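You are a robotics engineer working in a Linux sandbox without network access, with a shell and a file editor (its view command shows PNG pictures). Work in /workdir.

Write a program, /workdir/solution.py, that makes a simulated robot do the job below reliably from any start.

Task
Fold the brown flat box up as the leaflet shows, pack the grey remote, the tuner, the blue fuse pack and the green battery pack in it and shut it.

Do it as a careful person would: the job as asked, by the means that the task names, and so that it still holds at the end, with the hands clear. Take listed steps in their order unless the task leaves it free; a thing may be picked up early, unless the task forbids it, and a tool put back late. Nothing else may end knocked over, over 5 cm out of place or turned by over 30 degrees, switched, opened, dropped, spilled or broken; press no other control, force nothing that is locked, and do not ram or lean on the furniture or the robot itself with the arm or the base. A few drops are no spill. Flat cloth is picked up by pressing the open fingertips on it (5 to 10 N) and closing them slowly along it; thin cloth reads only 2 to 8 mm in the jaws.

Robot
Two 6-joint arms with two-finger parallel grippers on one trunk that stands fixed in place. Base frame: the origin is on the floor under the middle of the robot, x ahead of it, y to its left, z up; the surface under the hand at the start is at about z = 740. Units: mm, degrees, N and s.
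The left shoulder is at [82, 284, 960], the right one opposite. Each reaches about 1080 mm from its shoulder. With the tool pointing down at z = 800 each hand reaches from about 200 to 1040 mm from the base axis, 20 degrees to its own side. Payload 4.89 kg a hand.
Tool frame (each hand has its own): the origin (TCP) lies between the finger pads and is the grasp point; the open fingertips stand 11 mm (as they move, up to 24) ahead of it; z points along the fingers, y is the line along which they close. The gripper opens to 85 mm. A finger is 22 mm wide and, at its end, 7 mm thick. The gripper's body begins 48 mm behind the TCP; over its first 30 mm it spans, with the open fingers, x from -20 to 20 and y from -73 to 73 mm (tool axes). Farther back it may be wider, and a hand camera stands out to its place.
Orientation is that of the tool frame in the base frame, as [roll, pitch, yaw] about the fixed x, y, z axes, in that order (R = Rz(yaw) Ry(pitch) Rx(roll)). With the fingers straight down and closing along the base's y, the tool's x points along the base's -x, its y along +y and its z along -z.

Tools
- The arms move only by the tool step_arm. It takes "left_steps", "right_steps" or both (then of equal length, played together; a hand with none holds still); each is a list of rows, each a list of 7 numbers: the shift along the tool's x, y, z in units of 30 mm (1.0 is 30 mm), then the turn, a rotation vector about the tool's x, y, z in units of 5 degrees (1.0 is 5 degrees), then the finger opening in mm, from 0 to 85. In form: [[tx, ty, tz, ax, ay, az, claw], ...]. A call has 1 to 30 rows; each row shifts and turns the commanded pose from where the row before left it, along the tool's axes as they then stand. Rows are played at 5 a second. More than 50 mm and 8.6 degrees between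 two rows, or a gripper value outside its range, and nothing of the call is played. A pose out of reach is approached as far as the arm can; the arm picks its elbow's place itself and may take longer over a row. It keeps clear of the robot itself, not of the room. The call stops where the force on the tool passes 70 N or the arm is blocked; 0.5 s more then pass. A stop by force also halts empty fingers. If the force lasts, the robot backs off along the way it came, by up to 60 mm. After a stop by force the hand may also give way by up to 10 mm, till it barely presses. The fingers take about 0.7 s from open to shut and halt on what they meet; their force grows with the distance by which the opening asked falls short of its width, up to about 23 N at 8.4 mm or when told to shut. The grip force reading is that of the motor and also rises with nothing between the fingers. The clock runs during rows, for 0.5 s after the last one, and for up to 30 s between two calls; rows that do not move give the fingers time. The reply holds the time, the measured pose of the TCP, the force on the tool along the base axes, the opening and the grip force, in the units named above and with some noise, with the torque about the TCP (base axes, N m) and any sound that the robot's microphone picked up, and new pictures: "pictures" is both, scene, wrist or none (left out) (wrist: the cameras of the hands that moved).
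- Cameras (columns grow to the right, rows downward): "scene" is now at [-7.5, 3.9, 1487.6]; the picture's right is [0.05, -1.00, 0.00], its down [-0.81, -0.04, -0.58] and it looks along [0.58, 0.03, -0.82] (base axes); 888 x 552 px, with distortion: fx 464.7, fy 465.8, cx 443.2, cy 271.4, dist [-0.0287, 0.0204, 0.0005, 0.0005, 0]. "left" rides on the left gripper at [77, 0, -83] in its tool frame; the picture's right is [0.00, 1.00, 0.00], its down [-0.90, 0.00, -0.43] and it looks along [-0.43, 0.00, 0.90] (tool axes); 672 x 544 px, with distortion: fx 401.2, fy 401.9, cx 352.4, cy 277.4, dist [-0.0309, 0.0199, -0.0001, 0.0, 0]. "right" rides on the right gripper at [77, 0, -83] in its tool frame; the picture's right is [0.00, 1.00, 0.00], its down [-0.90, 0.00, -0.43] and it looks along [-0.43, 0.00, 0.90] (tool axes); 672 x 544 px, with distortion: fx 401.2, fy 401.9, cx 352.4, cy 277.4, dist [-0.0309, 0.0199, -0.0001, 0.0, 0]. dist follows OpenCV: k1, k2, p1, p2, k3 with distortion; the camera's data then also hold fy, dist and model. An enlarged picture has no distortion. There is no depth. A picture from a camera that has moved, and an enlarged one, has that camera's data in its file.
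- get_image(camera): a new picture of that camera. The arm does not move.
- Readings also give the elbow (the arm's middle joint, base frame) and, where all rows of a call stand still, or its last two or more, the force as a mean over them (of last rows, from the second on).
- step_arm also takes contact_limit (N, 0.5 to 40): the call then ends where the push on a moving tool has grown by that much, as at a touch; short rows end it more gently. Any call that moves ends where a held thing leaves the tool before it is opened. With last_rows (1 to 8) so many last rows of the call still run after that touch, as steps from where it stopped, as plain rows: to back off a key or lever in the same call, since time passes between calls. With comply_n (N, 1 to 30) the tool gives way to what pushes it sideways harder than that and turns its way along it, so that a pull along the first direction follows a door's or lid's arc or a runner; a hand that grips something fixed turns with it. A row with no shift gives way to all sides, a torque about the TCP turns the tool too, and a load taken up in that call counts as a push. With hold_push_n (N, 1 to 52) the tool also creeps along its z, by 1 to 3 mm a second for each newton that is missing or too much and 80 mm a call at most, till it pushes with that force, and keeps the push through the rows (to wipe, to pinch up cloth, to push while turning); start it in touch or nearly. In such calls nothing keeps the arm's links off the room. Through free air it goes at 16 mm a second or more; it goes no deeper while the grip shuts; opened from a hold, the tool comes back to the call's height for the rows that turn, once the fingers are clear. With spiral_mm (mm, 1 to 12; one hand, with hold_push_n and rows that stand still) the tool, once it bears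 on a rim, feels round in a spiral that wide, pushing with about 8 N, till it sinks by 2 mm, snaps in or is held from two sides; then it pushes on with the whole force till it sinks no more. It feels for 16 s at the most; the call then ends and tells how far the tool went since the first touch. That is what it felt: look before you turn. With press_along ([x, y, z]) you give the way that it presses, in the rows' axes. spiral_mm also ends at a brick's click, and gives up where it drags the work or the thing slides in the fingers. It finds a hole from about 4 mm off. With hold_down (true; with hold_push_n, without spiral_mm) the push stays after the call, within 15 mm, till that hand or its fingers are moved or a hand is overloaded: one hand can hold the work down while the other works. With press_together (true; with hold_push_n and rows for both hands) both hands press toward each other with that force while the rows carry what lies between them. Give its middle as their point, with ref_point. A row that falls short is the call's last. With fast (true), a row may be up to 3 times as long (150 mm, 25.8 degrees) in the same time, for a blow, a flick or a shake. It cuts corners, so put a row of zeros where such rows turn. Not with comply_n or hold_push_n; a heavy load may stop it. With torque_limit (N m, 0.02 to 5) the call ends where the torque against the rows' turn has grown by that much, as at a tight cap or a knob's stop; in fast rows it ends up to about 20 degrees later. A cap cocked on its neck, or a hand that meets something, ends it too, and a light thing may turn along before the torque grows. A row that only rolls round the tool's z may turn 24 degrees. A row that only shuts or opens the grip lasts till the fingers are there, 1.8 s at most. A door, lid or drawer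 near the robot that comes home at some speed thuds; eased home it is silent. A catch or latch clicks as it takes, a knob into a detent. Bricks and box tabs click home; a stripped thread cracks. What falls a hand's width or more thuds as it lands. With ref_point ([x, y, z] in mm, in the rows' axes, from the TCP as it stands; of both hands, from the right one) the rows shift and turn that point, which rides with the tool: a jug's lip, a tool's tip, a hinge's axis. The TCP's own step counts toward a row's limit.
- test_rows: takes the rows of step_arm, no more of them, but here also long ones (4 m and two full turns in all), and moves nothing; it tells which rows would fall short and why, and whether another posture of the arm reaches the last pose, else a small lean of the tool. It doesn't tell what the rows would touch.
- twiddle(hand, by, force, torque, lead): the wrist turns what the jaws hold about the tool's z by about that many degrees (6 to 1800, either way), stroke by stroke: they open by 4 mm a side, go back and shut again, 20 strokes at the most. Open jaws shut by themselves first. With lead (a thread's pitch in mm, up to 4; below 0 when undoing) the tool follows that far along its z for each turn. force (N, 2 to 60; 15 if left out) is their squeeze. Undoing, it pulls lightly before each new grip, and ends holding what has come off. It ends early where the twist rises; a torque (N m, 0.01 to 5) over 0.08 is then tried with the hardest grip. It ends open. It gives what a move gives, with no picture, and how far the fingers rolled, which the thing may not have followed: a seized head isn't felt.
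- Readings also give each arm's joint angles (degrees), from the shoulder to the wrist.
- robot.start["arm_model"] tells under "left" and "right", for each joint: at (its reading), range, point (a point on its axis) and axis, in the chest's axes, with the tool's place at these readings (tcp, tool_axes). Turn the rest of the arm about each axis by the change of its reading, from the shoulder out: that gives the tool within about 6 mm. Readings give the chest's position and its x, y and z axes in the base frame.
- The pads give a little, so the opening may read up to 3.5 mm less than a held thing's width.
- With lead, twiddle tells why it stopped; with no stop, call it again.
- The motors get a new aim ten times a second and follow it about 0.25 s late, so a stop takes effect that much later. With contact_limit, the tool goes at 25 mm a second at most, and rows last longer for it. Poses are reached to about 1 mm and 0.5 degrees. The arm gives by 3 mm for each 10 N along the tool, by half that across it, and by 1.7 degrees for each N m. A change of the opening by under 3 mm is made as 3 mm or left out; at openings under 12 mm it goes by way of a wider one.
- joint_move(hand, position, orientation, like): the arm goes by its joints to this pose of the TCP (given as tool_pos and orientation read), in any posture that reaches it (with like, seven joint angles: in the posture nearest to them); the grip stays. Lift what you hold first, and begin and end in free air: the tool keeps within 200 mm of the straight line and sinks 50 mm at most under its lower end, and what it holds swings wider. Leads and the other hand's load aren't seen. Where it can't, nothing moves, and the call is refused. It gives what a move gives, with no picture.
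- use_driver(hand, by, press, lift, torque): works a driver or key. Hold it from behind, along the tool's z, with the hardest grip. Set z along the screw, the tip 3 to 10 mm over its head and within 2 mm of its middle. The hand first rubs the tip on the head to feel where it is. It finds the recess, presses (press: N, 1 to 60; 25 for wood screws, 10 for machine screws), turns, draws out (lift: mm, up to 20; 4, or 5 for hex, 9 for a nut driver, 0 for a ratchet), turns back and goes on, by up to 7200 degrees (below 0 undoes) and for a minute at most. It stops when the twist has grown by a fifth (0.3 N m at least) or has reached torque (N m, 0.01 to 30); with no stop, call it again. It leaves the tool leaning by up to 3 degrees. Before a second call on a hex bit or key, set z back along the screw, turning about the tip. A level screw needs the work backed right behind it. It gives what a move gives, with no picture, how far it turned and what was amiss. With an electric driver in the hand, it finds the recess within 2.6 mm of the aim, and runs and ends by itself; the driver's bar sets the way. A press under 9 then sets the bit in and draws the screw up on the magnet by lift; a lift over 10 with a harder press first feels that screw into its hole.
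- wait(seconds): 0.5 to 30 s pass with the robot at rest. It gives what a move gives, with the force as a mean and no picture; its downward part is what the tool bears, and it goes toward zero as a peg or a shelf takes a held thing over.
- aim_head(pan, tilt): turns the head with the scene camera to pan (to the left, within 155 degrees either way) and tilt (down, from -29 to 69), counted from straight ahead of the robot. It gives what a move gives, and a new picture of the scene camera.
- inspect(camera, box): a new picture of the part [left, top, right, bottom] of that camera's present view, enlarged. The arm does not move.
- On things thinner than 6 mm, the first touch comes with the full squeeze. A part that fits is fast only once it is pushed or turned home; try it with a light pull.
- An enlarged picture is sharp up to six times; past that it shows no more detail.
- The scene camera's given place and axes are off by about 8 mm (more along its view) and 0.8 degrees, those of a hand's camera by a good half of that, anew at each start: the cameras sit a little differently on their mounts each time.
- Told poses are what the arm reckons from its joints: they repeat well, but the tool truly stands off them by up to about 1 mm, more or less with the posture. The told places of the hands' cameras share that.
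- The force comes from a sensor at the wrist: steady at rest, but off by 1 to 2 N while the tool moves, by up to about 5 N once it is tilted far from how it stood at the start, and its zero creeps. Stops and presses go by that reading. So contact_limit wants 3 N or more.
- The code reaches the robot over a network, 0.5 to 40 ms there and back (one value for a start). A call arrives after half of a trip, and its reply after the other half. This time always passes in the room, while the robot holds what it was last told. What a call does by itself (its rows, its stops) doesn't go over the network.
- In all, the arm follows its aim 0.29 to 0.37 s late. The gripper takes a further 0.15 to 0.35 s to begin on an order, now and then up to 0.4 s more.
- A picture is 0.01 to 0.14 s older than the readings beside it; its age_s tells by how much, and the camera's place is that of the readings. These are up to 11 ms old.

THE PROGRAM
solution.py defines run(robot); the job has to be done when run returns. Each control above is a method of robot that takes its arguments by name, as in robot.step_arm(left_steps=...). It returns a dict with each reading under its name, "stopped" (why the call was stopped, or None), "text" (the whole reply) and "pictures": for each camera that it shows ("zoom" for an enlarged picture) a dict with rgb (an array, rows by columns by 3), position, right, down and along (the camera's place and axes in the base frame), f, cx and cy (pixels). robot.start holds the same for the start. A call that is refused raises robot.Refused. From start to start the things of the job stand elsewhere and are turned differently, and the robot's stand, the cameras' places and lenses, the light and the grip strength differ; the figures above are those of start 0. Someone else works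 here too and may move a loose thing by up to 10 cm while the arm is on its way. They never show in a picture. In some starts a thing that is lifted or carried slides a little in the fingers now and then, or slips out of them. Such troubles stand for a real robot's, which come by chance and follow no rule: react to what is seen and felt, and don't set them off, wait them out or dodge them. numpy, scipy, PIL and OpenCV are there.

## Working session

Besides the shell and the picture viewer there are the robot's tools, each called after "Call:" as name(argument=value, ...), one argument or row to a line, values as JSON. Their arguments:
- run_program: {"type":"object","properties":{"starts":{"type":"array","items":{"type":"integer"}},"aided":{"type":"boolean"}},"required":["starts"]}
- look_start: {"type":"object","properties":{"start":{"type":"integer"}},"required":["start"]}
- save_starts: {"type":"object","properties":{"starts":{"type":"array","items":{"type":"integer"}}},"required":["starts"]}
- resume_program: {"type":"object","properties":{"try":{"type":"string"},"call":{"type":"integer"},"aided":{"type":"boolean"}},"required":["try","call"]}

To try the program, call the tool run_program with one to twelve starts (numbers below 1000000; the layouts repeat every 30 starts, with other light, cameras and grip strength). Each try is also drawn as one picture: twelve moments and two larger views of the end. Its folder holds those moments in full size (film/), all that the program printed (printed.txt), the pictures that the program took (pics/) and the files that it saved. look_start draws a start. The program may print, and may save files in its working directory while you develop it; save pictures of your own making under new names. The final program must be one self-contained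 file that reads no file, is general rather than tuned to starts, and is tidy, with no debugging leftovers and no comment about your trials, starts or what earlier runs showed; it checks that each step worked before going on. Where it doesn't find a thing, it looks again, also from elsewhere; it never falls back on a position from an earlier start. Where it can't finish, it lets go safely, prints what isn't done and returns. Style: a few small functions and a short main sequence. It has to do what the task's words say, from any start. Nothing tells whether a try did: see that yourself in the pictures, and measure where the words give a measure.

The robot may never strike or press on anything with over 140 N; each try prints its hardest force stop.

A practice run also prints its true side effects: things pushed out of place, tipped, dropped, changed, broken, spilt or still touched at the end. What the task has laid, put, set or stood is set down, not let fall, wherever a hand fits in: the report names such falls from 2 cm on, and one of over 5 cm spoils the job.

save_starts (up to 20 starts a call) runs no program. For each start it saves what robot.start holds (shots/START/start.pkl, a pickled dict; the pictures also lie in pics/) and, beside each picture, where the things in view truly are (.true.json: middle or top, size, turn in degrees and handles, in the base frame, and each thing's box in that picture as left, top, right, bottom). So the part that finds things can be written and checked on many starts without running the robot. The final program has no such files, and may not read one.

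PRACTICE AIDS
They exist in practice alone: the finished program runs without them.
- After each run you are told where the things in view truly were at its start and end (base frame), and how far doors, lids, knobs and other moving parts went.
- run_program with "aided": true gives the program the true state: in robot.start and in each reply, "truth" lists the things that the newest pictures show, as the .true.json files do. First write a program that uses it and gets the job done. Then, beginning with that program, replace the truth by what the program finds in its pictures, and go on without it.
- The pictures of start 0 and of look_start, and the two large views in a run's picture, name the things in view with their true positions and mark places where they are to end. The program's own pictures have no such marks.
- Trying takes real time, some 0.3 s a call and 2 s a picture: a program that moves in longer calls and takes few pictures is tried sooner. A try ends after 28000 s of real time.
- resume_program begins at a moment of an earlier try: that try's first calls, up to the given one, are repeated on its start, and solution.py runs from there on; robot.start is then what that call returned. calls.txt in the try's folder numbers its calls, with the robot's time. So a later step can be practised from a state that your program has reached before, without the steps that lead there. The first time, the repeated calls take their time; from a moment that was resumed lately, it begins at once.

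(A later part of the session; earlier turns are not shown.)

```bash
cd /workdir && cat src/a_head.py src/b_model.py src/c_vision.py
```

```text
"""Folds the flat mailer box as its leaflet shows, packs four things into it and shuts it.

Box frame (mm): origin under the middle of the base, X away from the robot, Y toward the lid.
One hand works from the front end of the box, the other from the lid end.
"""
import cv2
import numpy as np
from scipy.optimize import least_squares
from scipy.spatial import ConvexHull
from scipy.spatial.transform import Rotation

TABLE = 740.0
UP = np.array([0.0, 0.0, 1.0])
HANDS = ('left', 'right')
TIP = 23.6   # shut fingertips ahead of the TCP


class Failed(Exception):
    """A step did not work."""


def vec(*values):
    return np.array(values if len(values) > 1 else values[0], float)


def unit(v):
    return vec(v) / np.linalg.norm(v)


def sincos(degrees):
    return np.sin(np.radians(degrees)), np.cos(np.radians(degrees))


def turn(axis, degrees):
    return Rotation.from_rotvec(unit(axis) * np.radians(degrees)).as_matrix()


def tool_axes(z, x):
    """Orientation with the fingers along z and the camera on the side x."""
    z, x = unit(z), vec(x)
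    x = unit(x - z * (x @ z))
    return np.column_stack([x, np.cross(z, x), z])


class Frame:
    """A thing's place on the table. Things are symmetric, so X is mirrored to point ahead."""

    def __init__(self, x, y, yaw):
        self.place = vec(x, y, yaw)
        self.origin = vec(x, y, TABLE)
        mirrored = sincos(yaw)[1] < 0
        self.axes = turn(UP, yaw) * vec(-1 if mirrored else 1, 1, 1)
        self.front_hand, self.lid_hand = HANDS if mirrored else HANDS[::-1]

    def at(self, *point):
        return self.origin + self.way(*point)

    def way(self, *direction):
        return vec(*direction) @ self.axes.T

    def local(self, point):
        return (point - self.origin) @ self.axes

    def tool(self, z, x):
        return tool_axes(self.way(z), self.way(x))

    def tip(self, point, posture):
        """Waypoint (TCP, axes, opening) with the middle of the shut fingertips at `point`."""
        axes = self.tool(*posture)
        return self.at(point) - axes[:, 2] * TIP, axes, 0

    def against(self, point, normal, posture):
        """Waypoint with the rim of the shut fingertips on a face at `point`."""
        rim = np.abs(self.way(normal) @ self.tool(*posture)) @ (11, 7, 0)
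        return self.tip(point + vec(normal) * rim, posture)


# ---------------------------------------------------------------- shapes

def across(*half):
    """Outline that is symmetric in X, from its half."""
    return [*half, *[(-x, y) for x, y in half[::-1]]]


# name: (parent, point of the crease, direction away from the crease, outline on the flat blank)
MIDDLE_PANELS = {
    'base': (None, (0, 0), (0, 1), across((101.5, -86.5), (101.5, 86.5))),
    'front': ('base', (0, -86.5), (0, -1), across((101.5, -86.5), (101.5, -134.6))),
    'wall top': ('front', (0, -134.6), (0, -1), across((97.5, -134.6), (97.5, -141.5))),
    'inner wall': ('wall top', (0, -141.5), (0, -1), across((97, -141.5), (95, -186))),
    'back': ('base', (0, 86.5), (0, 1), across((101.5, 86.5), (101.5, 134.6))),
    'lid': ('back', (0, 134.6), (0, 1), across((97, 134.6), (97, 297.6))),
    'flap': ('lid', (0, 297.6), (0, 1), across((91.5, 297.6), (80, 336.8))),
}
PAIRED_PANELS = {
    'side': ('base', (101.5, 0), (1, 0), [(101.5, -83.2), (149.6, -83.2), (149.6, 83.2), (101.5, 83.2)]),
    'front ear': ('side', (0, -83.2), (0, -1),
                  [(102.7, -83.2), (148.2, -83.2), (148.2, -122), (139, -141.6), (102.7, -141.6)]),
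    'back ear': ('side', (0, 83.2), (0, 1),
                 [(102.7, 83.2), (148.2, 83.2), (148.2, 115.5), (138, 137.2), (102.7, 137.2)]),
    'wing': ('lid', (97, 0), (1, 0),
             [(97, 139.5), (108, 142.5), (117, 150.5), (126, 162), (137.5, 183), (137.5, 276), (97, 292)]),
}


def prism(outline, height):
    return vec([[(x, y, z) for x, y in outline] for z in (0, height)])


def box_shape(firm=None, loose=None):
    """Panels of the box as (prism, firm) pairs; `loose` names the creases whose angle is known only roughly."""
    angles, frames, shape = {**(firm or {}), **(loose or {})}, {None: (np.eye(3), np.zeros(3), True)}, []
    for name, (parent, crease, out, outline) in {**MIDDLE_PANELS, **PAIRED_PANELS}.items():
        fold, crease = turn(np.cross((*out, 0), UP), angles.get(name, 0)), vec(*crease, 1.5)
        axes, shift, known = frames[parent]
        axes, shift = axes @ fold, shift + axes @ (crease - fold @ crease)
        frames[name] = axes, shift, known and name not in (loose or {})
        solid = prism(outline, 3) @ axes.T + shift
        shape += [(solid * (sign, 1, 1), frames[name][2]) for sign in ((1, -1) if name in PAIRED_PANELS else (1,))]
    return shape


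# ---------------------------------------------------------------- seeing

class View:
    """A picture and its camera. `error` is the turn and shift of that camera on its mount."""

    def __init__(self, picture, error):
        self.picture, self.error = picture, error
        red, green, blue = np.log(cv2.GaussianBlur(picture['rgb'].astype(np.float32), (0, 0), 0.7) + 6).transpose(2, 0, 1)
        self.warmth = red - blue
        self.colour = np.dstack([self.warmth, green - (red + blue) / 2, (red + green + blue) / 3])

    def camera(self):
        axes = np.column_stack([self.picture[k] for k in ('right', 'down', 'along')])
        return axes @ Rotation.from_rotvec(self.error[:3]).as_matrix(), self.picture['position'] + axes @ self.error[3:]

    def pixels(self, points):
        axes, place = self.camera()
        seen = (points - place) @ axes
        x, y = (seen[..., i] / np.maximum(seen[..., 2], 1) for i in (0, 1))
        k1, k2, p1, p2, k3 = self.picture.get('dist', np.zeros(5))
        r = np.minimum(x * x + y * y, 3)
        radial = 1 + r * (k1 + r * (k2 + r * k3))
        x, y = x * radial + 2 * p1 * x * y + p2 * (r + 2 * x * x), y * radial + p1 * (r + 2 * y * y) + 2 * p2 * x * y
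        f = self.picture['f']
        return np.stack([self.picture['cx'] + f * x, self.picture['cy'] + self.picture.get('fy', f) * y], -1)

    def shadow(self, points):
        """The places on the table that these points hide."""
        place = self.camera()[1]
        return place + (points - place) * ((TABLE - place[2]) / (points[..., 2:] - place[2]))

    def sample(self, image, points):
        where = self.pixels(points).astype(np.float32)
        return cv2.remap(image, where[..., 0], where[..., 1], cv2.INTER_LINEAR, borderValue=(np.nan,) * 4)


def table_grid(centre, half, cell):
    steps = np.arange(-int(half / cell), int(half / cell) + 1) * cell
    x, y = np.meshgrid(centre[0] + steps, centre[1] + steps)
    return np.dstack([x, y, np.full(x.shape, TABLE)])


def silhouette(view, frame, shape, centre, half, cell):
    """Mask of the table places that the shape hides, on the grid of table_grid."""
    n = int(half / cell)
    mask = np.zeros((2 * n + 1, 2 * n + 1), np.uint8)
    for solid, _ in shape:
        corners = (view.shadow(frame.at(solid.reshape(-1, 3))) - centre)[:, :2] / cell + n
        cv2.fillConvexPoly(mask, cv2.convexHull(np.int32(corners * 16)), 1, shift=4)
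    return mask


def grown(mask, cells):
    return cv2.dilate(mask, cv2.getStructuringElement(cv2.MORPH_ELLIPSE, (2 * cells + 1,) * 2))


def search(view, evidence, shape, centre, radius, yaws, cell):
    """Best place of a shape near `centre`: much evidence inside its silhouette, little round it."""
    centre = vec(*centre[:2], TABLE)
    size = max(np.linalg.norm(solid, axis=2).max() + solid[..., 2].max() for solid, _ in shape) // cell * cell + 6 * cell
    flat = view.sample(evidence, table_grid(centre, radius // cell * cell + size, cell))
    flat[np.isnan(flat)] = np.nanmedian(flat)
    best = (-np.inf, None)
    for yaw in yaws:
        inside = silhouette(view, Frame(*centre[:2], yaw), shape, centre, size, cell)
        ring = grown(inside, 4) - inside
        scores = cv2.matchTemplate(flat, np.float32(inside / inside.sum() - ring / ring.sum()), cv2.TM_CCORR)
        _, score, _, cells = cv2.minMaxLoc(scores)
        if score > best[0]:
            best = score, Frame(*(centre[:2] + (vec(cells) - radius // cell) * cell), yaw)
    return best


def outline(view, frame, shape):
    """Points of firm edges that lie on the silhouette, their places on the table and the normals there."""
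    points, ways = [], []
    for a, b in [edge for solid, firm in shape if firm for face in solid for edge in zip(face, np.roll(face, 1, 0))]:
        count = int(np.linalg.norm(b - a) / 4)
        points += [a + (b - a) * (i + 1) / (count + 1) for i in range(count)]
        ways += [unit(b - a)] * count
    points, ways = vec(points), vec(ways)
    places = view.shadow(frame.at(points))
    normals = np.cross(view.shadow(frame.at(points + ways)) - places, UP)
    normals /= np.linalg.norm(normals, axis=1, keepdims=True)
    hulls = [ConvexHull(view.shadow(frame.at(solid.reshape(-1, 3)))[:, :2]).equations for solid, _ in shape]

    def hidden(offset):
        q = (places + normals * offset)[:, :2]
        return np.any([(q @ h[:, :2].T + h[:, 2]).max(1) < 0 for h in hulls], 0)
    normals[hidden(0.05)] *= -1
    keep = ~hidden(0.05) & ~hidden(2.5) & ~hidden(5)
    return points[keep], places[keep], normals[keep]


def edge_marks(view, evidence, frame, shape, reach):
    """Where the picture shows the outline: model points, pixels, and mm across the edge for each pixel."""
    points, places, normals = outline(view, frame, shape)
    offsets = np.arange(-reach - 4, reach + 4.1, 0.5)
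    profiles = np.nan_to_num(view.sample(evidence, places[:, None] + normals[:, None] * offsets[:, None]), nan=0.5)
    means = np.lib.stride_tricks.sliding_window_view(profiles, 8, 1).mean(2)
    inside, outside = means[:, :-9], means[:, 9:]
    rows, best = np.arange(len(points)), np.argmax(inside - outside, 1)
    good = (inside[rows, best] > 0.65) & (outside[rows, best] < 0.3)
    found = places + normals * offsets[best + 8, None]
    pixels = view.pixels(found)
    along, over = view.pixels(found + np.cross(normals, UP)) - pixels, view.pixels(found + normals) - pixels
    normal = along[:, ::-1] * (1, -1)
    normal /= (normal * over).sum(1, keepdims=True)
    return points[good], pixels[good], normal[good]


def misfit(view, frame, marks):
    points, pixels, normal = marks
    return ((view.pixels(frame.at(points)) - pixels) * normal).sum(1)


def refine(view, evidence, shape, frame, reaches):
    """Fits the place to the edges. Returns it with the share of the outline that agrees."""
    for reach in reaches:
        marks, start = edge_marks(view, evidence, frame, shape, reach), frame.place
        frame = Frame(*least_squares(lambda place: np.append(misfit(view, Frame(*place), marks), (place - start) * 0.05),
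                                     start, loss='cauchy', f_scale=max(0.6, reach / 5)).x)
    return frame, np.sum(np.abs(misfit(view, frame, marks)) < 1.5) / len(outline(view, frame, shape)[0])


def table_warmth(view, centre):
    return np.float32(np.nanpercentile(view.sample(view.warmth, table_grid(centre, 450, 6)), 12))


def card_evidence(view, centre):
    """0 for the blue table, 1 for brown card."""
    return np.clip((view.warmth - table_warmth(view, centre)) / 0.68, 0, 1)


def against_table(view, centre):
    """Each pixel's colour less that of the bare table near it, and from 0 to 1 how unlike the table it is."""
    bare = np.abs(view.warmth - table_warmth(view, centre) - 0.03) < 0.12
    for _ in range(2):
        weight = np.float32(bare)[..., None]
        table = ((cv2.blur(view.colour * weight, (121, 121)) + 0.02 * np.median(view.colour[bare], 0))
                 / (cv2.blur(weight, (121, 121))[..., None] + 0.02))
        contrast = view.colour - table
        unlike = np.clip(np.linalg.norm(contrast / np.float32((0.13, 0.09, 0.6)), axis=2) - 0.5, 0, 1)
        bare = unlike < 0.3
    return contrast, unlike
```

```bash
cd /workdir && cat src/d_arms.py src/e_find.py src/e_room.py
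```

```text
# ---------------------------------------------------------------- moving

STIFFNESS = vec(4.5, 4.5, 2.9)   # N for each mm that an aim lies inside what the hand touches
UPRIGHT = (0, 0, -1), (-1, 0, 0)


def from_front(lean):
    """Posture (fingers' direction, camera's side) of a hand that reaches in from the front end."""
    s, c = sincos(lean)
    return (0, s, -c), (0, -1, 0)


def from_lid(lean):
    s, c = sincos(lean)
    return (0, -s, -c), (0, 1, 0)


def shifted(waypoint, shift):
    return waypoint[0] + shift, *waypoint[1:]


def fingers_ahead(opening):
    """How far the fingertips stand ahead of the TCP at this opening."""
    return TIP - 0.906 * (56.94 - np.sqrt(57.15 ** 2 - (opening / 2 - 4.9) ** 2))


def plan_rows(aims, paths, step):
    """Rows that take the hands through their waypoints together, and the aims that each row reaches."""
    aims, plan = dict(aims), []
    for i in range(max(map(len, paths.values()))):
        goals = {hand: path[min(i, len(path) - 1)] for hand, path in paths.items()}
        shifts = {hand: goal[0] - aims[hand][0] for hand, goal in goals.items()}
        turns = {hand: Rotation.from_matrix(aims[hand][1].T @ goal[1]).as_rotvec() for hand, goal in goals.items()}
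        count = int(max(max(np.linalg.norm(shifts[h]) / step, np.degrees(np.linalg.norm(turns[h])) / 8) for h in paths) + 0.999) or 1
        for _ in range(count):
            rows = {}
            for hand, goal in goals.items():
                (place, axes, _), shift, twist = aims[hand], shifts[hand] / count, turns[hand] / count
                rows[hand + '_steps'] = [*map(float, (*(shift @ axes / 30), *(np.degrees(twist) / 5), goal[2]))]
                aims[hand] = place + shift, axes @ Rotation.from_rotvec(twist).as_matrix(), goal[2]
            plan.append((rows, dict(aims), i))
    return plan


class Arms:
    """The robot, with each hand's aim (place, axes, opening) and each camera's error."""

    def __init__(self, robot):
        self.robot, self.reading, self.clicks = robot, robot.start, 0
        self.aims = {hand: (*self.pose(hand), min(85, self.gap(hand))) for hand in HANDS}
        self.zero = {hand: np.zeros(3) for hand in HANDS}
        self.errors = {camera: np.zeros(6) for camera in ('scene', *HANDS)}
        self.scene = View(robot.start['pictures']['scene'], self.errors['scene'])

    def pose(self, hand):
        angles = self.reading[hand + '_orientation']
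        return vec(self.reading[hand + '_tool_pos']), Rotation.from_euler('xyz', angles, degrees=True).as_matrix()

    def gap(self, hand):
        return self.reading[hand + '_finger_gap']

    def force(self, hand):
        return vec(self.reading[hand + '_force']) - self.zero[hand]

    def tare(self):
        self.zero = {hand: vec(self.reading[hand + '_force']) for hand in HANDS}

    def take(self, reading):
        self.reading = reading
        self.clicks += reading['text'].count('click')

    def wait(self, seconds):
        self.take(self.robot.wait(seconds=seconds))

    def move_both(self, paths, step=30, settle=0, **options):
        """Plays the paths. Returns why they were cut short, or None."""
        paths = {hand: [*path, *path[-1:] * settle] for hand, path in paths.items()}
        plan = plan_rows(self.aims, paths, step)
        for first in range(0, len(plan), 30):
            part = plan[first:first + 30]
            self.take(self.robot.step_arm(**{key: [rows[key] for rows, _, _ in part] for key in part[0][0]}, **options))
            self.aims, stopped = part[-1][1], self.reading['stopped']
            if not stopped and any(np.linalg.norm(self.pose(hand)[0] - self.aims[hand][0]) > 30 for hand in paths):
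                stopped = 'a pose is out of reach'
            if stopped:
                self.aims = {hand: (*self.pose(hand), self.aims[hand][2]) for hand in HANDS}
                if not options and 'left the tool' not in stopped:
                    raise Failed(stopped)
                return stopped
        return None

    def move(self, hand, *path, **options):
        return self.move_both({hand: path}, **options)

    def nudge(self, hand, shift, **options):
        return self.move(hand, shifted(self.aims[hand], shift), **options)

    def grip(self, hand, opening, settle=1):
        return self.move(hand, (*self.aims[hand][:2], opening), settle=settle)

    def insist(self, hand, waypoint):
        """Moves a hand whose fingers slide on the card; that stops calls and unloads the other hand."""
        paths = {**{other: [aim] for other, aim in self.aims.items()}, hand: [waypoint]}
        for _ in range(4):
            if not self.move_both(paths, step=6):
                return

    def swing(self, hand, centre, axis, degrees, turning=False):
        """Carries the hand round an axis through `centre`."""
        place, axes, opening = self.aims[hand]
        turns = [turn(axis, part) for part in np.linspace(0, degrees, int(abs(degrees) / 4.5) + 2)[1:]]
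        return self.move(hand, *[(centre + t @ (place - centre), t @ axes if turning else axes, opening) for t in turns], settle=1)

    def press(self, hand, force):
        """Shifts the aim of a hand that is in touch until it feels `force`."""
        for _ in range(4):
            missing = force - self.force(hand)
            if np.abs(missing).max() < 3:
                return
            self.nudge(hand, -missing / STIFFNESS, step=6, settle=1)

    def push(self, hand, way, newtons, step=3.0):
        """Creeps along `way` until the hand pushes that hard. Tells whether it does."""
        for _ in range(8):
            missing = newtons + self.force(hand) @ way
            if abs(missing) < max(1.2, newtons * 0.1):
                break
            self.nudge(hand, way * np.clip(missing / 2.8, -step, step), settle=1)
        return -self.force(hand) @ way > newtons / 2

    def rise(self, *hands, height=140):
        """Takes the load off the hands and lifts their TCPs straight up to `height` above the table."""
        paths = {}
        for hand in hands:
            here = self.pose(hand)[0], *self.aims[hand][1:]
            paths[hand] = [shifted(here, UP * 6), shifted(here, UP * max(8, TABLE + height - here[0][2]))]
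        self.move_both(paths)

    def park(self):
        self.rise(*HANDS, height=200)
        self.move_both({hand: [(vec(580, side * 340, TABLE + 330), tool_axes(*UPRIGHT), 0)] for hand, side in zip(HANDS, (1, -1))}, step=45)

    def view(self, camera):
        return View(self.robot.get_image(camera=camera)['pictures'][camera], self.errors[camera])

    def close_view(self, box, margin):
        """Enlarged picture of the scene camera round the box."""
        corners = self.scene.pixels(box.at(prism(across((150 + margin, -190 - margin), (150 + margin, 340 + margin)), 60))).reshape(-1, 2)
        crop = np.clip([corners.min(0), corners.max(0)], 0, self.scene.warmth.shape[::-1]).astype(int)
        return View(self.robot.inspect(camera='scene', box=crop.ravel().tolist())['pictures']['zoom'], self.errors['scene'])


# ---------------------------------------------------------------- finding the box

FLAT = box_shape()


def fit_box(view, shape, centre, radius, yaws):
    evidence = card_evidence(view, centre)
    score, box = search(view, evidence, shape, centre, radius, yaws, 4)
    return (*refine(view, evidence, shape, box, (12, 5, 2.5)), score)


def fit_blank(view):
    """Looks for the flat blank anywhere in reach and returns None where the picture does not show it."""
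    box, _, score = fit_box(view, FLAT, vec(650, 0), 400, range(0, 360, 3))
    return box if score > 0.5 else None


def find_blank(arms):
    arms.park()
    for camera in ('scene', *HANDS):
        box = fit_blank(arms.view(camera))
        if box:
            return box
    raise Failed('the flat box is not to be seen')


def adjust_cameras(arms, views, box):
    """Fits the blank's place and all camera errors to the blank's outline in several pictures."""
    evidence = [card_evidence(view, box.origin) for view in views]
    places = [fit_box(view, FLAT, box.origin, 60, box.place[2] + np.arange(-4, 5, 2))[0] for view in views]
    spread = np.concatenate([np.repeat((0.014, 8), 3), *[np.repeat((0.008, 4), 3)] * 2])

    def misfits(values):
        for error, value in zip(arms.errors.values(), (values[3:] * spread).reshape(3, 6)):
            error[:] = value
        return np.concatenate([*[misfit(view, Frame(*values[:3]), mark) for view, mark in zip(views, marks)], values[3:] * 2])
    values = np.append(places[-1].place, np.zeros(18))
    for reach, tolerance in ((6, 10), (4, 1), (2.5, 0.5)):
        marks = [edge_marks(view, e, place, FLAT, reach) for view, e, place in zip(views, evidence, places)]
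        values = least_squares(misfits, values, loss='soft_l1', f_scale=tolerance).x
        misfits(values)
        places = [Frame(*values[:3])] * len(views)
    shares = [np.sum(np.abs(misfit(view, places[0], mark)) < 1.5) / len(outline(view, places[0], FLAT)[0])
              for view, mark in zip(views, marks)]
    return places[0], shares


def calibrate(arms):
    """Measures the flat blank with all cameras and so learns how they sit on their mounts."""
    for _ in range(3):
        box = find_blank(arms)
        front, lid = box.front_hand, box.lid_hand
        views = [arms.close_view(box, 130)]
        for x, front_side, lid_side in ((-70, (-1, 0, 0), (-1, 0, 0)), (-20, (0, -1, 0), (0, 1, 0))):
            arms.move_both({front: [(box.at(x, -90, 230), box.tool(-UP, front_side), 85)],
                            lid: [(box.at(x, 240, 230), box.tool(-UP, lid_side), 85)]}, step=45, settle=2)
            views += [arms.view(hand) for hand in HANDS]
        box, shares = adjust_cameras(arms, views, box)
        if min(shares) > 0.15:
            return box, views[0]
    raise Failed('the flat box could not be measured')


class Job:
    """The arms, where the box is, and the angles of its creases so far."""

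    def __init__(self, arms, box):
        self.arms, self.box, self.firm, self.loose = arms, box, {}, {'side': 0}
        self.front, self.lid, self.packed = box.front_hand, box.lid_hand, []

    def shape(self):
        return box_shape(self.firm, self.loose)

    def locate(self):
        """Finds the box anew. Tells whether the picture shows it."""
        view, shape = self.arms.close_view(self.box, 60), self.shape()
        near = refine(view, card_evidence(view, self.box.origin), shape, self.box, (8, 4, 2.5))
        wide = fit_box(view, shape, self.box.origin, 120, self.box.place[2] + np.arange(-45, 46, 3))
        box, share = wide[:2] if wide[1] > near[1] + 0.03 else near
        seen(self, box, near, wide)
        if share > 0.2:
            self.box = box
        return share > 0.2

    def approach(self, front_point, front_posture, lid_point, lid_posture):
        """Brings the hands over their work and looks again, since the box may have been moved meanwhile."""
        for _ in range(4):
            before = self.box
            self.arms.move_both({self.front: [before.tip(front_point, front_posture)],
                                 self.lid: [before.tip(lid_point, lid_posture)]}, step=45, settle=1)
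            if not self.locate():
                self.arms.park()
                self.locate()
            elif np.abs(self.box.place - before.place).max() < 10:
                return self.arms.tare()
        raise Failed('the box is not to be seen')


# ---------------------------------------------------------------- making room

FINGER_SPOTS = [*across((167, 55), (155, 250), (144, 97), (144, -97), (114, 126), (114, -126)), (0, -204), (0, 354)]
PRESSED_SPOTS = across((45, -50), (35, 190))
FAR_SPOTS = {'lid': [(163, 55), (100, 15)], 'front': [(145, -97), (-97, 185)]}
SHOULDERS = {'left': (60, 420), 'right': (60, -420)}
REACH = 902   # of a wrist from its shoulder's axis


def table_maps(view, box, half, cell):
    """Masks on the table grid: the blank, the other things and the table top."""
    bare = np.uint8(view.sample(against_table(view, box.origin)[1], table_grid(box.origin, half, cell)) < 0.5)
    blank = silhouette(view, box, FLAT, box.origin, half, cell)
    labels = cv2.connectedComponents(cv2.erode(bare | grown(blank, 3), np.ones((7, 7))))[1]
    top = cv2.findNonZero(cv2.erode(bare, np.ones((7, 7))) * (labels == labels[half // cell, half // cell]))
    top = cv2.fillConvexPoly(np.zeros_like(bare), cv2.convexHull(top), 1)
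    return blank, cv2.morphologyEx(top & ~bare & ~grown(blank, 1), cv2.MORPH_OPEN, np.ones((4, 4))), top


def better_place(view, box):
    """The nearest place for the blank with room for the fingers, table under it and all of it in reach."""
    half, cell, most = 600, 2, 60
    blank, things, top = table_maps(view, box, half, cell)
    room, support = (cv2.distanceTransform(mask, cv2.DIST_L2, 5) * cell for mask in (1 - things, top))
    covered = cv2.matchTemplate(things, grown(blank, 1)[most:-most, most:-most], cv2.TM_CCORR)
    shifts = table_grid((0, 0), most * cell, 4).reshape(-1, 1, 3)[..., :2]

    def moved(spots):
        return box.at(np.pad(spots, ((0, 0), (0, 1))))[:, :2] + shifts

    def read(field, offsets):
        x, y = np.int32(offsets / cell + len(field) / 2).transpose(2, 0, 1)
        return field[y, x]
    cost = 0.1 * np.linalg.norm(shifts[:, 0], axis=1) + 3 * np.any(shifts[:, 0], axis=1)
    cost += 0.3 * read(covered, shifts * vec(0.25, 0.5, 0.75, 1)[:, None]).max(1)
    cost += 2 * np.maximum(19 - read(room, moved(FINGER_SPOTS) - box.origin[:2]).min(1), 0)
    cost += np.maximum(10 - read(support, moved(PRESSED_SPOTS) - box.origin[:2]).min(1), 0) * 3
    for end, hand in (('lid', box.lid_hand), ('front', box.front_hand)):
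        cost += np.maximum(np.linalg.norm(moved(FAR_SPOTS[end]) - SHOULDERS[hand], axis=2).max(1) - REACH, 0)
    note('cost', cost.min(), cost[len(cost) // 2])
    return Frame(*(box.place + np.append(shifts[np.argmin(cost)], 0)))


def make_room(job, view):
    """Draws the blank over the table under both hands' fingertips, where its place does not do."""
    goal, spots = better_place(view, job.box), {job.front: (-20, from_front(15)), job.lid: (210, from_lid(15))}
    note('goal', goal.place - job.box.place)
    for _ in range(3):
        if np.linalg.norm(goal.origin - job.box.origin) < 3.5:
            return
        job.approach((0, -20, 70), from_front(15), (0, 210, 70), from_lid(15))
        for hand, spot in spots.items():
            hold(job, hand, *spot, 14)
        job.arms.move_both({hand: [shifted(job.arms.aims[hand], (goal.at(0, y, 0) - job.box.at(0, y, 0)) * 1.12)]
                            for hand, (y, _) in spots.items()}, step=6, settle=2)
        job.arms.rise(*HANDS, height=95)
        job.locate()
```

```bash
cd /workdir && cat src/f_fold.py
```

```text
# ---------------------------------------------------------------- folding

def hold(job, hand, y, posture, newtons=48):
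    """Presses the card on the table."""
    spot = job.box.tip((0, y, 3), posture)
    job.arms.move(hand, shifted(spot, UP * 8))
    job.arms.move(hand, shifted(spot, -UP * 7), step=4, settle=1)
    job.arms.press(hand, UP * newtons)


def pry_up(job, hand, holder, crease, out, width, posture):
    """Lifts a flat panel: the fingertips push its edge toward the crease and carry it up by friction."""
    arms, box, way = job.arms, job.box, job.box.way(out)
    probe = box.tip(crease + UP * 3, posture)
    for newtons in (21, 25, 29):
        arms.move(hand, shifted(probe, UP * 75), shifted(probe, UP * 5))
        arms.press(holder, UP * 50 - way * newtons / 2)
        arms.move(hand, shifted(probe, -UP * 3), step=4, settle=1)
        level = arms.pose(hand)[0][2] - 3
        edge = box.against(crease + out * width, out, posture)
        edge[0][2] = level + 1.2
        arms.move(hand, shifted(probe, UP * 7), *[shifted(edge, way * 6 + UP * z) for z in (9, 4, 2)], settle=1)
        edge[0][2] += arms.aims[hand][0][2] - arms.pose(hand)[0][2]
        arms.move(hand, *[shifted(edge, way * d) for d in (6, 3, 0)], settle=1)
        arms.push(hand, -way, 3.5, step=2)
        arms.nudge(hand, UP * (level - 1.5 - arms.pose(hand)[0][2]), settle=1)
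        arms.push(hand, -way, newtons)
        give = (arms.pose(hand)[0] - arms.aims[hand][0]) @ way
        note('edge', level - TABLE - TIP, box.local(arms.pose(hand)[0]) - box.local(edge[0]), arms.force(hand), give)
        pivot = shifted(arms.aims[hand], way * (give - width) + UP * 1.5)
        arms.move(hand, *[shifted(pivot, (way * c + UP * s) * (width - give))
                          for s, c in map(sincos, (*range(0, 30, 3), *range(30, 61, 5)))])
        lifted = arms.force(hand) @ way > 3
        note('lifted', arms.force(hand))
        arms.move(hand, *[shifted(pivot, (way * part + UP * 0.87) * (width + 8)) for part in (0.5, 1.07)])
        if lifted:
            return
    raise Failed('a panel did not come up')


def fold_over(job, hand, crease, out, width, posture, top, seconds):
    """Bends a lifted panel to `top` degrees and keeps it there, so that it springs back to about square."""
    def at(degrees):
        s, c = sincos(degrees)
        return job.box.against(crease + (out * c + UP * s) * (width - 10) + (out * s + UP * (1 - c)) * 1.5, out, posture)
    job.arms.move(hand, job.box.against(crease + out * (width + 4) + UP * 8, out, posture),
                  *map(at, (*range(20, top, 6), top)), settle=2)
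    job.arms.wait(seconds)
    note('top', job.arms.force(hand))
    job.arms.move(hand, *map(at, range(top - 10, int(top * 0.4), -10)))
    job.arms.rise(hand, height=120)


def fold_side(job, sign):
    job.approach((0, -10, 70), from_front(24), (sign * 100, 70, 100), UPRIGHT)
    hold(job, job.front, -10, from_front(24))
    panel = vec(sign * 101.5, 55, 0), vec(sign, 0, 0), 48, UPRIGHT
    pry_up(job, job.lid, job.front, *panel)
    fold_over(job, job.lid, *panel, 158, 10)
    job.arms.move(job.lid, job.box.tip((0, 115, 100), UPRIGHT))
    job.arms.rise(job.front, height=90)
    job.loose['side'] = 0 if sign > 0 else 85


def fold_ears(job, hand, end, first, top, seconds):
    """Sweeps the two ears at one end from `first` to `top` degrees."""
    def at(sign, degrees):
        (s, c), radius, z = sincos(degrees), np.interp(degrees, (10, 100), (43, 32)), np.interp(degrees, (10, 100), (7, 20))
        normal = vec(sign * c, end * s, 0)
        return job.box.against(vec(sign * (101.5 - radius * s), end * (83.2 + radius * c), z) + normal * 1.5, normal, UPRIGHT)
    for sign in (1, -1):
        job.arms.move(hand, shifted(at(sign, first), UP * 70), *[at(sign, a) for a in (*range(first, top, 10), top)])
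        job.arms.wait(seconds)
        back = [at(sign, a) for a in range(top - 12, 45, -15)]
        job.arms.move(hand, *back, shifted(back[-1], UP * 65))


def fold_back_ears(job):
    job.approach((0, -40, 70), from_front(24), (60, 125, 100), UPRIGHT)
    hold(job, job.front, -40, from_front(24))
    fold_ears(job, job.lid, 1, -55, 150, 0.5)
    job.arms.rise(*HANDS, height=120)
    job.loose['back ear'] = 77


def fold_front_ears(job):
    job.approach((60, -125, 100), UPRIGHT, (0, 40, 90), from_lid(24))
    hold(job, job.lid, 40, from_lid(24))
    fold_ears(job, job.front, -1, -55, 150, 0.5)
    job.arms.rise(*HANDS, height=120)
    job.loose['front ear'] = 77


def raise_front(job):
    job.approach((0, -138, 90), from_front(0), (0, 40, 90), from_lid(24))
    hold(job, job.lid, 40, from_lid(24))
    out = vec(0, -1, 0)
    pry_up(job, job.front, job.lid, vec(0, -138, 0), out, 48, from_front(0))
    curl = [(106, 4), (97, 4), (91, 16), (83, 31), (72, 45), (55, 61), (37, 68), *[76 * vec(sincos(a)[::-1]) for a in range(72, 133, 10)]]
    path = [job.box.against(vec(0, -86.5 - u, z), out, from_front(0)) for u, z in ((106, 30), *curl, (-30, 90), (0, 120))]
    job.arms.move(job.front, *path[:2])
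    job.arms.move(job.front, *path[2:-2], step=6)
    note('front up', job.arms.force(job.front))
    job.arms.move(job.front, *path[-2:])
    job.arms.rise(job.lid, height=110)
    job.loose.update({'front': 48, 'inner wall': 35})


def inner_wall_point(*folds):
    """Y from the front crease and height of the spot where a finger bears on the inner wall."""
    s, c = sincos(np.cumsum(folds))
    return vec(-c @ (48, 7, 29) - 1.5 * s[2], 1.5 + s @ (48, 7, 29) - 1.5 * c[2])


def straddle(box, folds, lean, opening):
    """Waypoint of open fingers across the front wall, the inner one bearing on the inner wall."""
    (y, z), (s, c) = inner_wall_point(*folds), sincos(lean)
    axes = box.tool((0, s, -c), (-1, 0, 0))
    inset = opening / 2 + (7 if sum(folds) + lean < 180 else 0)
    return box.at(-55, y - 86.5 - inset * c, z - inset * s) - axes[:, 2] * fingers_ahead(opening), axes, opening


def roll_front(job):
    """Rolls the front wall over the ears and pinches its two layers together."""
    job.approach((-55, -165, 110), ((0, 0.5, -0.87), (-1, 0, 0)), (0, 40, 90), from_lid(24))
    arms, box, opening = job.arms, job.box, 47
    hold(job, job.lid, 40, from_lid(24))
    path = [straddle(box, folds, 30, opening) for folds in
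            ((35, 0, 30), (48, 1, 35), (56, 3, 44), (65, 6, 52), (77, 9, 60), (90, 12, 68), (90, 14, 80))]
    arms.move(job.front, shifted(path[0], UP * 50), *path, step=10)
    for top, inner, lean, narrower in ((14, 92, 26, 38), (14, 106, 21, 34), (14, 121, 15, 28), (25, 125, 9, 23),
                                       (40, 125, 4, 18), (55, 125, 0, 12)):
        place, axes, _ = straddle(box, (90, top, inner), lean, narrower)
        arms.insist(job.front, (place, axes, opening))
        arms.insist(job.front, (place, axes, narrower))
        opening = narrower
    angles(arms, 'rolled')
    if not 7 < arms.gap(job.front) < 24:
        raise Failed('the front wall is not between the fingers')


def lock_front(job):
    """Presses on the wall's top while the pinch brings its tabs over the slots, then lets them click in."""
    arms, box, clicks = job.arms, job.box, job.arms.clicks
    top = box.tip((62, -81, 56), ((-0.15, -0.5, -1), (0, 1, 0)))
    arms.rise(job.lid, height=100)
    arms.move(job.lid, shifted(top, UP * 25), shifted(top, UP * 4))
    pinch = arms.aims[job.front]
    for depth in range(4, 21, 4):
        arms.move_both({job.lid: [shifted(top, -UP * depth)], job.front: [shifted(pinch, -UP * depth / 2)]}, step=3, settle=1)
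    angles(arms, 'pressed')
    for _ in range(3):
        arms.press(job.lid, box.way(0, 8, 40))
        angles(arms, 'hard')
        arms.press(job.lid, box.way(0, 3, 10))
        arms.grip(job.front, 0, settle=2)
        angles(arms, 'pinched')
        arms.press(job.lid, box.way(0, 8, 42))
        angles(arms, 'hard')
        arms.grip(job.front, 70, settle=3)
        angles(arms, 'opened')
        if arms.clicks >= clicks + 2:
            break
        arms.grip(job.front, 18)
    arms.rise(job.lid)
    arms.grip(job.front, 70)
    arms.rise(job.front)
    if arms.clicks < clicks + 2:
        raise Failed('the tabs did not click home')
    job.firm.update({'side': 89.3, 'front ear': 89.5, 'front': 89.4, 'wall top': 89, 'inner wall': 90})
    job.loose = {'back ear': 77}


def fold_front(job):
    roll_front(job)
    lock_front(job)


def square_back_ears(job):
    job.approach((0, -25, 110), from_front(24), (60, 135, 110), UPRIGHT)
    hold(job, job.front, -25, from_front(24), 25)
    fold_ears(job, job.lid, 1, 50, 172, 2.5)
    job.arms.rise(*HANDS, height=130)
    job.loose['back ear'] = 92


def crease_back(job):
    """Folds the back crease by swinging the tray up on it, with the back wall held on the table."""
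    job.approach((0, -115, 110), from_front(0), (0, 122, 110), from_lid(32))
    arms, out = job.arms, job.box.way(0, -1, 0)
    hold(job, job.lid, 122, from_lid(32), 40)
    arms.press(job.lid, UP * 40 - out * 6)
    pivot, touch = (job.box.against(vec(0, y, z), (0, -1, 0), from_front(0)) for y, z in ((86.5, 1.5), (-88, 14)))
    arms.move(job.front, shifted(touch, out * 8 + UP * 70), shifted(touch, out * 8), touch, settle=1)
    stops, axis, carried = (0, 30, 60, 88, 60, 30, -1), np.cross(out, UP), []
    for now, then in zip(stops, stops[1:]):
        carried.append(arms.push(job.front, -turn(axis, now) @ out, 11))
        arms.swing(job.front, pivot[0], axis, then - now)
        angles(arms, f'swing {then}')
    arms.nudge(job.front, out * 15)
    arms.rise(*HANDS)
    if not all(carried[:4]):
        raise Failed('the tray did not swing up')


def fold_wing(job, sign):
    job.approach((0, 180, 100), from_front(24), (sign * 60, 260, 110), UPRIGHT)
    hold(job, job.front, 180, from_front(24))
    panel = vec(sign * 97, 250, 0), vec(sign, 0, 0), 40.5, UPRIGHT
    pry_up(job, job.lid, job.front, *panel)
    fold_over(job, job.lid, *panel, 168, 2)
    job.arms.move(job.lid, job.box.tip((0, 300, 100), UPRIGHT))
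    job.arms.rise(job.front, height=120)
    job.loose['wing'] = 0 if sign > 0 else 93


def fold_flap(job):
    job.approach((0, 180, 100), from_front(24), (0, 298, 100), from_lid(0))
    hold(job, job.front, 180, from_front(24))
    panel = vec(0, 297.6, 0), vec(0, 1, 0), 39.2, from_lid(0)
    pry_up(job, job.lid, job.front, *panel)
    fold_over(job, job.lid, *panel, 98, 0.5)
    job.arms.rise(job.front)
    job.loose['flap'] = 48
```

```bash
cd /workdir && cat src/g_items.py src/h_shut.py src/z_dev.py src/m1.py
```

```text
# ---------------------------------------------------------------- packing

# name: (length, width, height), colour, (X, Y) of its place in the box, direction of its length there
ITEMS = {
    'grey remote': ((125, 42, 19), 'grey', (49, 7), (0, 1, 0)),
    'tuner': ((62, 42, 17), 'grey', (-35, -32), (1, 0, 0)),
    'blue fuse pack': ((50, 36, 22), 'blue', (-52, 38), (0, 1, 0)),
    'green battery pack': ((55, 32, 18), 'green', (-3, 38), (0, 1, 0)),
}


def block(name, margin=0):
    length, width, height = ITEMS[name][0]
    return prism(across((length / 2 + margin, -width / 2 - margin), (length / 2 + margin, width / 2 + margin)), height)


def berth(box, name):
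    """The item's place in the box."""
    way = box.way(ITEMS[name][3])
    return Frame(*box.at(*ITEMS[name][2], 0)[:2], np.degrees(np.arctan2(way[1], way[0])))


def spot_item(job, view, name, centre, radius):
    """Looks for an item that is not packed yet. Returns its place, or None."""
    contrast, unlike = against_table(view, job.box.origin)
    thing = unlike * np.clip((0.66 - contrast[..., 0]) / 0.12, 0, 1)
    for other in job.packed:
        corners = view.pixels(berth(job.box, other).at(block(other, 4).reshape(-1, 3)))
        cv2.fillConvexPoly(thing, cv2.convexHull(np.int32(corners)), 0)
    blue, green = np.clip((-contrast[..., 0] - 0.1) / 0.15, 0, 1), np.clip((contrast[..., 1] - 0.08) / 0.12, 0, 1)
    tint = {'grey': 1 - green - blue / 2, 'blue': 0.45 + 1.3 * blue - green, 'green': 0.45 + 1.3 * green}[ITEMS[name][1]]
    shape = [(block(name), True)]
    _, place = search(view, thing * tint, shape, centre, radius, range(0, 180, 10), 3)
    score, place = search(view, thing * tint, shape, place.origin, 30, range(0, 180, 5), 2)
    place, share = refine(view, thing, shape, place, (5, 3))
    spotted(job, name, place, score, share)
    return place if score > 0.58 else None


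def item_hand(place):
    return min(HANDS, key=lambda hand: np.linalg.norm(place.origin[:2] - SHOULDERS[hand]))


def grasp_axes(hand, place):
    """Fingers down across the item, the camera toward the robot and to the hand's own side."""
    way = place.way(1, 0, 0)
    return tool_axes(-UP, way * np.sign(way @ (-1, 0.7 if hand == 'left' else -0.7, 0)))


def travel(job, hand, goal, step=45):
    """Moves over the table by way of the box's row, which keeps the hand off the leaflet behind it."""
    place, axes, opening = job.arms.aims[hand]
    row = job.box.origin[0] + 50
    ways = [(vec(min(p[0], row), p[1], max(place[2], goal[0][2])), a, o) for p, a, o in ((place, axes, opening), goal)]
    return job.arms.move(hand, *ways, goal, step=step, settle=2)


def hover(job, hand, name, place):
    """Follows the item with a hand's camera until it is seen right under the fingers."""
    for attempt in range(4):
        axes = grasp_axes(hand, place)
        over = place.at(0, 0, 120) + axes[:, 0] * 20, axes, 85
        job.arms.move(hand, over, settle=2) if attempt else travel(job, hand, over)
        before, place = place, spot_item(job, job.arms.view(hand), name, place.origin, 150)
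        if not place or np.linalg.norm(place.origin - before.origin) < 12:
            return place
    return None


def find_item(job, name):
    """Finds the item from the head, else from the hands, and leaves the nearer hand over it."""
    job.arms.park()
    job.locate()
    for camera in ('scene', *HANDS):
        view = job.arms.close_view(job.box, 330) if camera == 'scene' else job.arms.view(camera)
        place = spot_item(job, view, name, job.box.at(0, 60, 0), 540)
        if place:
            hand = item_hand(place)
            place = hover(job, hand, name, place)
            if place:
                return hand, place
            job.arms.park()
    raise Failed(f'the {name} is not to be seen')


def holds(arms, hand, name):
    return abs(arms.gap(hand) - ITEMS[name][0][1] + 1) < 4


def carry_in(job, hand, name, place):
    """Takes the item by its sides and sets it down at its place in the box. Tells whether it got there."""
    arms, width, goal = job.arms, ITEMS[name][0][1], berth(job.box, name)
    height = 7 + fingers_ahead(width)
    crowded = np.abs(job.box.local(place.origin)).max() < 100
    take = place.at(0, 0, height), grasp_axes(hand, place), width + (10 if crowded else 24)
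    arms.move(hand, shifted(take, UP * 45), settle=1)
    if arms.move(hand, take, contact_limit=5):
        return False
    arms.grip(hand, width - 9, settle=2)
    note('gap', arms.gap(hand))
    if not holds(arms, hand, name) or arms.nudge(hand, UP * 60):
        return False
    put = goal.at(0, 0, height + 3), grasp_axes(hand, goal), width - 9
    if travel(job, hand, shifted(put, UP * 57), step=25) or not holds(arms, hand, name):
        return False
    stopped = arms.move(hand, shifted(put, UP * 6), shifted(put, -UP * 5), step=4, contact_limit=4)
    note('down', arms.pose(hand)[0] - put[0], arms.force(hand), arms.gap(hand))
    return 'left the tool' not in (stopped or '')


def pack(job, name):
    hand, place = find_item(job, name)
    for _ in range(5):
        set_down, goal = carry_in(job, hand, name, place), berth(job.box, name)
        job.arms.grip(hand, min(85, max(job.arms.gap(hand), ITEMS[name][0][1]) + 7))
        job.arms.rise(hand, height=120)
        place = hover(job, hand, name, goal if set_down else place)
        if set_down and place and np.linalg.norm(place.origin - goal.origin) < 7 and abs(place.way(1, 0, 0) @ goal.way(0, 1, 0)) < 0.15:
            return job.packed.append(name)
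        if not place:
            hand, place = find_item(job, name)
    raise Failed(f'the {name} does not lie at its place in the box')


# ---------------------------------------------------------------- shutting

def lid_point(box, back, lid, along, posture):
    """Waypoint on the lid's outer face, `along` from its crease, for these angles of the two creases."""
    (s1, c1), (s2, c2) = sincos(back), sincos(back + lid)
    normal = vec(0, s2, -c2)
    return box.against(vec(0, 86.5 + 48 * c1 + along * c2, 1.5 + 48 * s1 + along * s2) + normal * 1.5, normal, posture)


def flap_point(box, ajar, bend, lean):
    """Waypoint with a corner of the fingertips on the flap's outer face."""
    (s1, c1), (s2, c2) = sincos(ajar), sincos(bend - ajar)
    spot = box.tip((0, 86.5 - 163 * c1 - 20 * c2 - 1.5 * s2, 49.5 + 163 * s1 - 20 * s2 + 1.5 * c2), from_front(lean))
    return shifted(spot, spot[1][:, 0] * 11)


def raise_lid(job):
    """One hand lifts the lid by a wing until the other can get behind it."""
    job.approach((-97, 222, 90), from_front(12), (0, 400, 130), from_lid(45))
    arms, box, out = job.arms, job.box, job.box.way(0, 1, 0)
    pinch = box.at(-97, 228, 33), box.tool(*from_front(12)), 40
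    arms.move(job.front, shifted(pinch, UP * 60), pinch)
    arms.grip(job.front, 0)
    if arms.gap(job.front) < 1.5 or arms.swing(job.front, box.at(0, 86.5, 1.5), np.cross(out, UP), 48, turning=True):
        raise Failed('the wing is not between the fingers')
    angles(arms, 'lifted')
    behind = lid_point(box, 48, 0, 105, from_lid(55))
    arms.move(job.lid, shifted(behind, out * 60 - UP * 10), shifted(behind, out * 15 - UP * 5), behind, settle=1)
    arms.grip(job.front, 40)
    arms.nudge(job.front, -arms.aims[job.front][1][:, 2] * 50)
    angles(arms, 'handed')


def lower_lid(job):
    """Stands the back wall up and brings the lid down till the flap hangs over the front wall."""
    arms, box = job.arms, job.box
    wall = box.tip((0, -90, 50), from_front(29))
    arms.move(job.front, shifted(wall, UP * 60), shifted(wall, UP * 8))
    arms.move(job.front, shifted(wall, -UP * 4), step=4, settle=1)
    arms.press(job.front, UP * 25)
    arms.move(job.lid, *[lid_point(box, back, 0, 105, from_lid(lean))
                         for back, lean in ((55, 50), (62, 45), (69, 40), (76, 36), (83, 34), (90, 34))], step=15)
    angles(arms, 'up')
    if arms.move(job.lid, *[lid_point(box, 90, lid, 105, from_lid(34)) for lid in range(10, 66, 5)], contact_limit=8):
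        raise Failed('the lid is caught')
    angles(arms, 'ajar', box.at(0, -20, 50))


def tuck_flap(job):
    """Bends the flap in behind the front wall and presses the lid home, with the other hand behind the box as a stop."""
    arms, box, out = job.arms, job.box, job.box.way(0, 1, 0)
    here = arms.pose(job.front)[0], *arms.aims[job.front][1:]
    arms.move(job.front, *[shifted(here, -out * y + UP * z) for y, z in ((12, 5), (45, 10), (50, 70))],
              flap_point(box, 32, 40, 22), flap_point(box, 25, 54, 22), step=15, settle=1)
    here, stop = arms.aims[job.lid], box.tip((0, 88, 36), from_lid(34))
    stop = shifted(stop, stop[1][:, 0] * 11)
    arms.move(job.lid, shifted(here, out * 12 + UP * 15), shifted(stop, out * 30 + UP * (here[0][2] + 15 - stop[0][2])),
              *[shifted(stop, out * y) for y in (15, 3, 0)], settle=1)
    angles(arms, 'stop')
    path = [flap_point(box, *pose) for pose in ((24, 64, 20), (23, 75, 17), (22, 86, 14), (21, 97, 12), (20, 108, 12))]
    arms.move(job.front, *path, step=5, settle=1)
    for _ in range(3):
        short = (path[-1][0] - arms.pose(job.front)[0] + arms.pose(job.lid)[0] - stop[0]) @ out
        if short > 1:
            arms.nudge(job.front, out * short, settle=1)
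    angles(arms, 'bent', box.at(0, -40, 80))
    extra = arms.aims[job.front][0] - path[-1][0]
    arms.move(job.front, *[shifted(flap_point(box, ajar, 98 + ajar / 2, 12), extra) for ajar in (17, 14, 12, 9.5)], step=3, settle=1)
    here = arms.aims[job.front]
    arms.move(job.front, shifted(here, -out * 8), shifted(here, -out * 20 + UP * 2), step=4, settle=3)
    angles(arms, 'let go', box.at(0, -40, 80))
    path = [lid_point(box, 90, lid, 140, from_front(12)) for lid in (74, 80, 84, 88, 90.5)]
    arms.move(job.front, shifted(here, -out * 20 + UP * 45), *path[:2])
    arms.move(job.front, *path[2:], step=4, settle=2)
    angles(arms, 'down')
    arms.move_both({job.lid: [shifted(stop, out * 10), shifted(stop, out * 120 + UP * 60)],
                    job.front: [shifted(path[-1], UP * 15), shifted(path[-1], UP * 70 - out * 140)]})


def shut(job):
    raise_lid(job)
    lower_lid(job)
    tuck_flap(job)


# ================================================================ dev
import json, time, builtins, pickle, base64, traceback
np.set_printoptions(precision=1, suppress=True, linewidth=200)
_log = open('log.txt', 'w')
def log(*a): builtins.print(*a, file=_log, flush=True)
def note(*a): log('  ', *[round(float(x), 2) if isinstance(x, (float, np.floating)) else x for x in a])
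class Spy:
    def __init__(s, robot, calls=0):
        s.r = robot; s.start = robot.start; s.Refused = robot.Refused; s.calls = calls; s.truth = {}; s.time = robot.start.get('time', 0); s.see(robot.start)
    def see(s, r):
        s.time = r.get('time', s.time)
        for t in r.get('truth') or []: s.truth[t['name'].replace('brown flat box ', '')] = dict(t, time=s.time, call=s.calls)
        if r.get('stopped'): log('   STOP', s.calls, s.time, r['stopped'][:80])
        for l in r.get('text', '').split('\n'):
            if 'heard' in l or 'short' in l: log('   TEXT', s.time, l[:150])
        return r
    def __getattr__(s, k):
        def f(**kw):
            s.calls += 1
            return s.see(getattr(s.r, k)(**kw))
        return f
def true_place(spy):
    b = spy.truth.get('brown flat box')
    return vec(*b['centre'][:2], b['yaw']) if b else np.zeros(3)
def dplace(a, b): return (a - b + 180) % 360 - 180
def folds(spy):
    sh = lambda k: ''.join(w[0].upper() if w in ('left', 'right') else w[:2] for w in k.split())
    return ' '.join(f"{sh(k)}={t['now']:.0f}" for k, t in sorted(spy.truth.items()) if abs(t.get('now', 0)) > .9 and t['call'] == spy.calls)
def seen(job, box, near, wide):
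    spy = job.arms.robot
    log('   seen', f'#{spy.calls}', box.place, 'err', dplace(box.place, true_place(spy)) if spy.truth else '', 'share', round(near[1], 2), round(wide[1], 2), 'score', round(wide[2], 2), folds(spy))
VERBOSE = True
def angles(arms, tag='', zoom=None, half=170):
    spy = arms.robot
    if VERBOSE:
        if zoom is None: spy.get_image(camera='scene')
        else:
            v = arms.scene; u, w = v.pixels(zoom); h = 465 * half / np.linalg.norm(zoom - v.camera()[1])
            spy.inspect(camera='scene', box=[int(max(0, u - h)), int(max(0, w - h * .62)), int(min(888, u + h)), int(min(552, w + h * .62))])
    b = spy.truth.get('brown flat box', {})
    log('  ', tag, f'#{spy.calls}', 'R', arms.force('right'), 'L', arms.force('left'), f"gaps {arms.gap('right')} {arms.gap('left')}", folds(spy), b.get('centre'), b.get('yaw'), b.get('tilt'))
def checkpoint(job, index):
    a = job.arms; cam = {k: v for k, v in a.scene.picture.items() if k != 'rgb'}
    state = dict(index=index, calls=a.robot.calls, place=job.box.place, firm=job.firm, loose=job.loose, aims=a.aims, zero=a.zero, errors=a.errors, cam=cam, extra=getattr(job, 'packed', None))
    with open('states.txt', 'a') as f: f.write(f"{index} {a.robot.calls} {base64.b64encode(pickle.dumps(state)).decode()}\n")
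def restore(robot, text):
    st = pickle.loads(base64.b64decode(text)); spy = Spy(robot, st['calls'])
    pics = dict(robot.start.get('pictures') or {}); pics['scene'] = dict(st['cam'], rgb=np.zeros((552, 888, 3), np.uint8)); spy.start = dict(robot.start, pictures=pics)
    if 'left_tool_pos' not in spy.start: spy.start = dict(spy.wait(seconds=.5), pictures=pics)
    arms = Arms(spy); arms.aims, arms.zero = st['aims'], st['zero']
    for k in arms.errors: arms.errors[k][:] = st['errors'][k]
    job = Job(arms, Frame(*st['place'])); job.firm, job.loose = st['firm'], st['loose']
    if st['extra'] is not None: job.packed = st['extra']
    return job, st['index']
def spotted(job, name, place, score, share):
    t = job.arms.robot.truth.get(name); e = ''
    if t:
        yaw = t['yaw'] + (90 if t['size'][1] > t['size'][0] else 0)
        e = place.local(vec(t['centre'])), round((place.place[2] - yaw + 90) % 180 - 90, 1), t['call'], t.get('tilt')
    log('   spot', f'#{job.arms.robot.calls}', name, place.place, 'score', round(score, 2), round(share, 2), e)
STEPS = [(fold_side, 1), (fold_side, -1), (fold_back_ears,), (fold_front_ears,), (raise_front,), (fold_front,), (square_back_ears,),
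         (crease_back,), (fold_wing, 1), (fold_wing, -1), (fold_flap,), *[(pack, name) for name in ITEMS], (shut,)]
def run(robot):
    try:
        if STATE: job, first = restore(robot, STATE)
        else:
            arms = Arms(Spy(robot)); box, view = calibrate(arms); job = Job(arms, box); first = 0
            log('box', box.place, 'true', true_place(arms.robot))
            make_room(job, view)
        for i, (step, *args) in list(enumerate(STEPS))[first:LAST]:
            checkpoint(job, i); log(i, step.__name__, *args, f'#{job.arms.robot.calls} t={job.arms.robot.time}')
            step(job, *args)
        checkpoint(job, i + 1); job.arms.wait(5); angles(job.arms, 'end', job.box.origin, 250); log('done', job.arms.robot.time)
    except Failed as e: log('FAILED', e); angles(job.arms, 'end', job.box.origin, 250)
    except Exception: log(traceback.format_exc())
```

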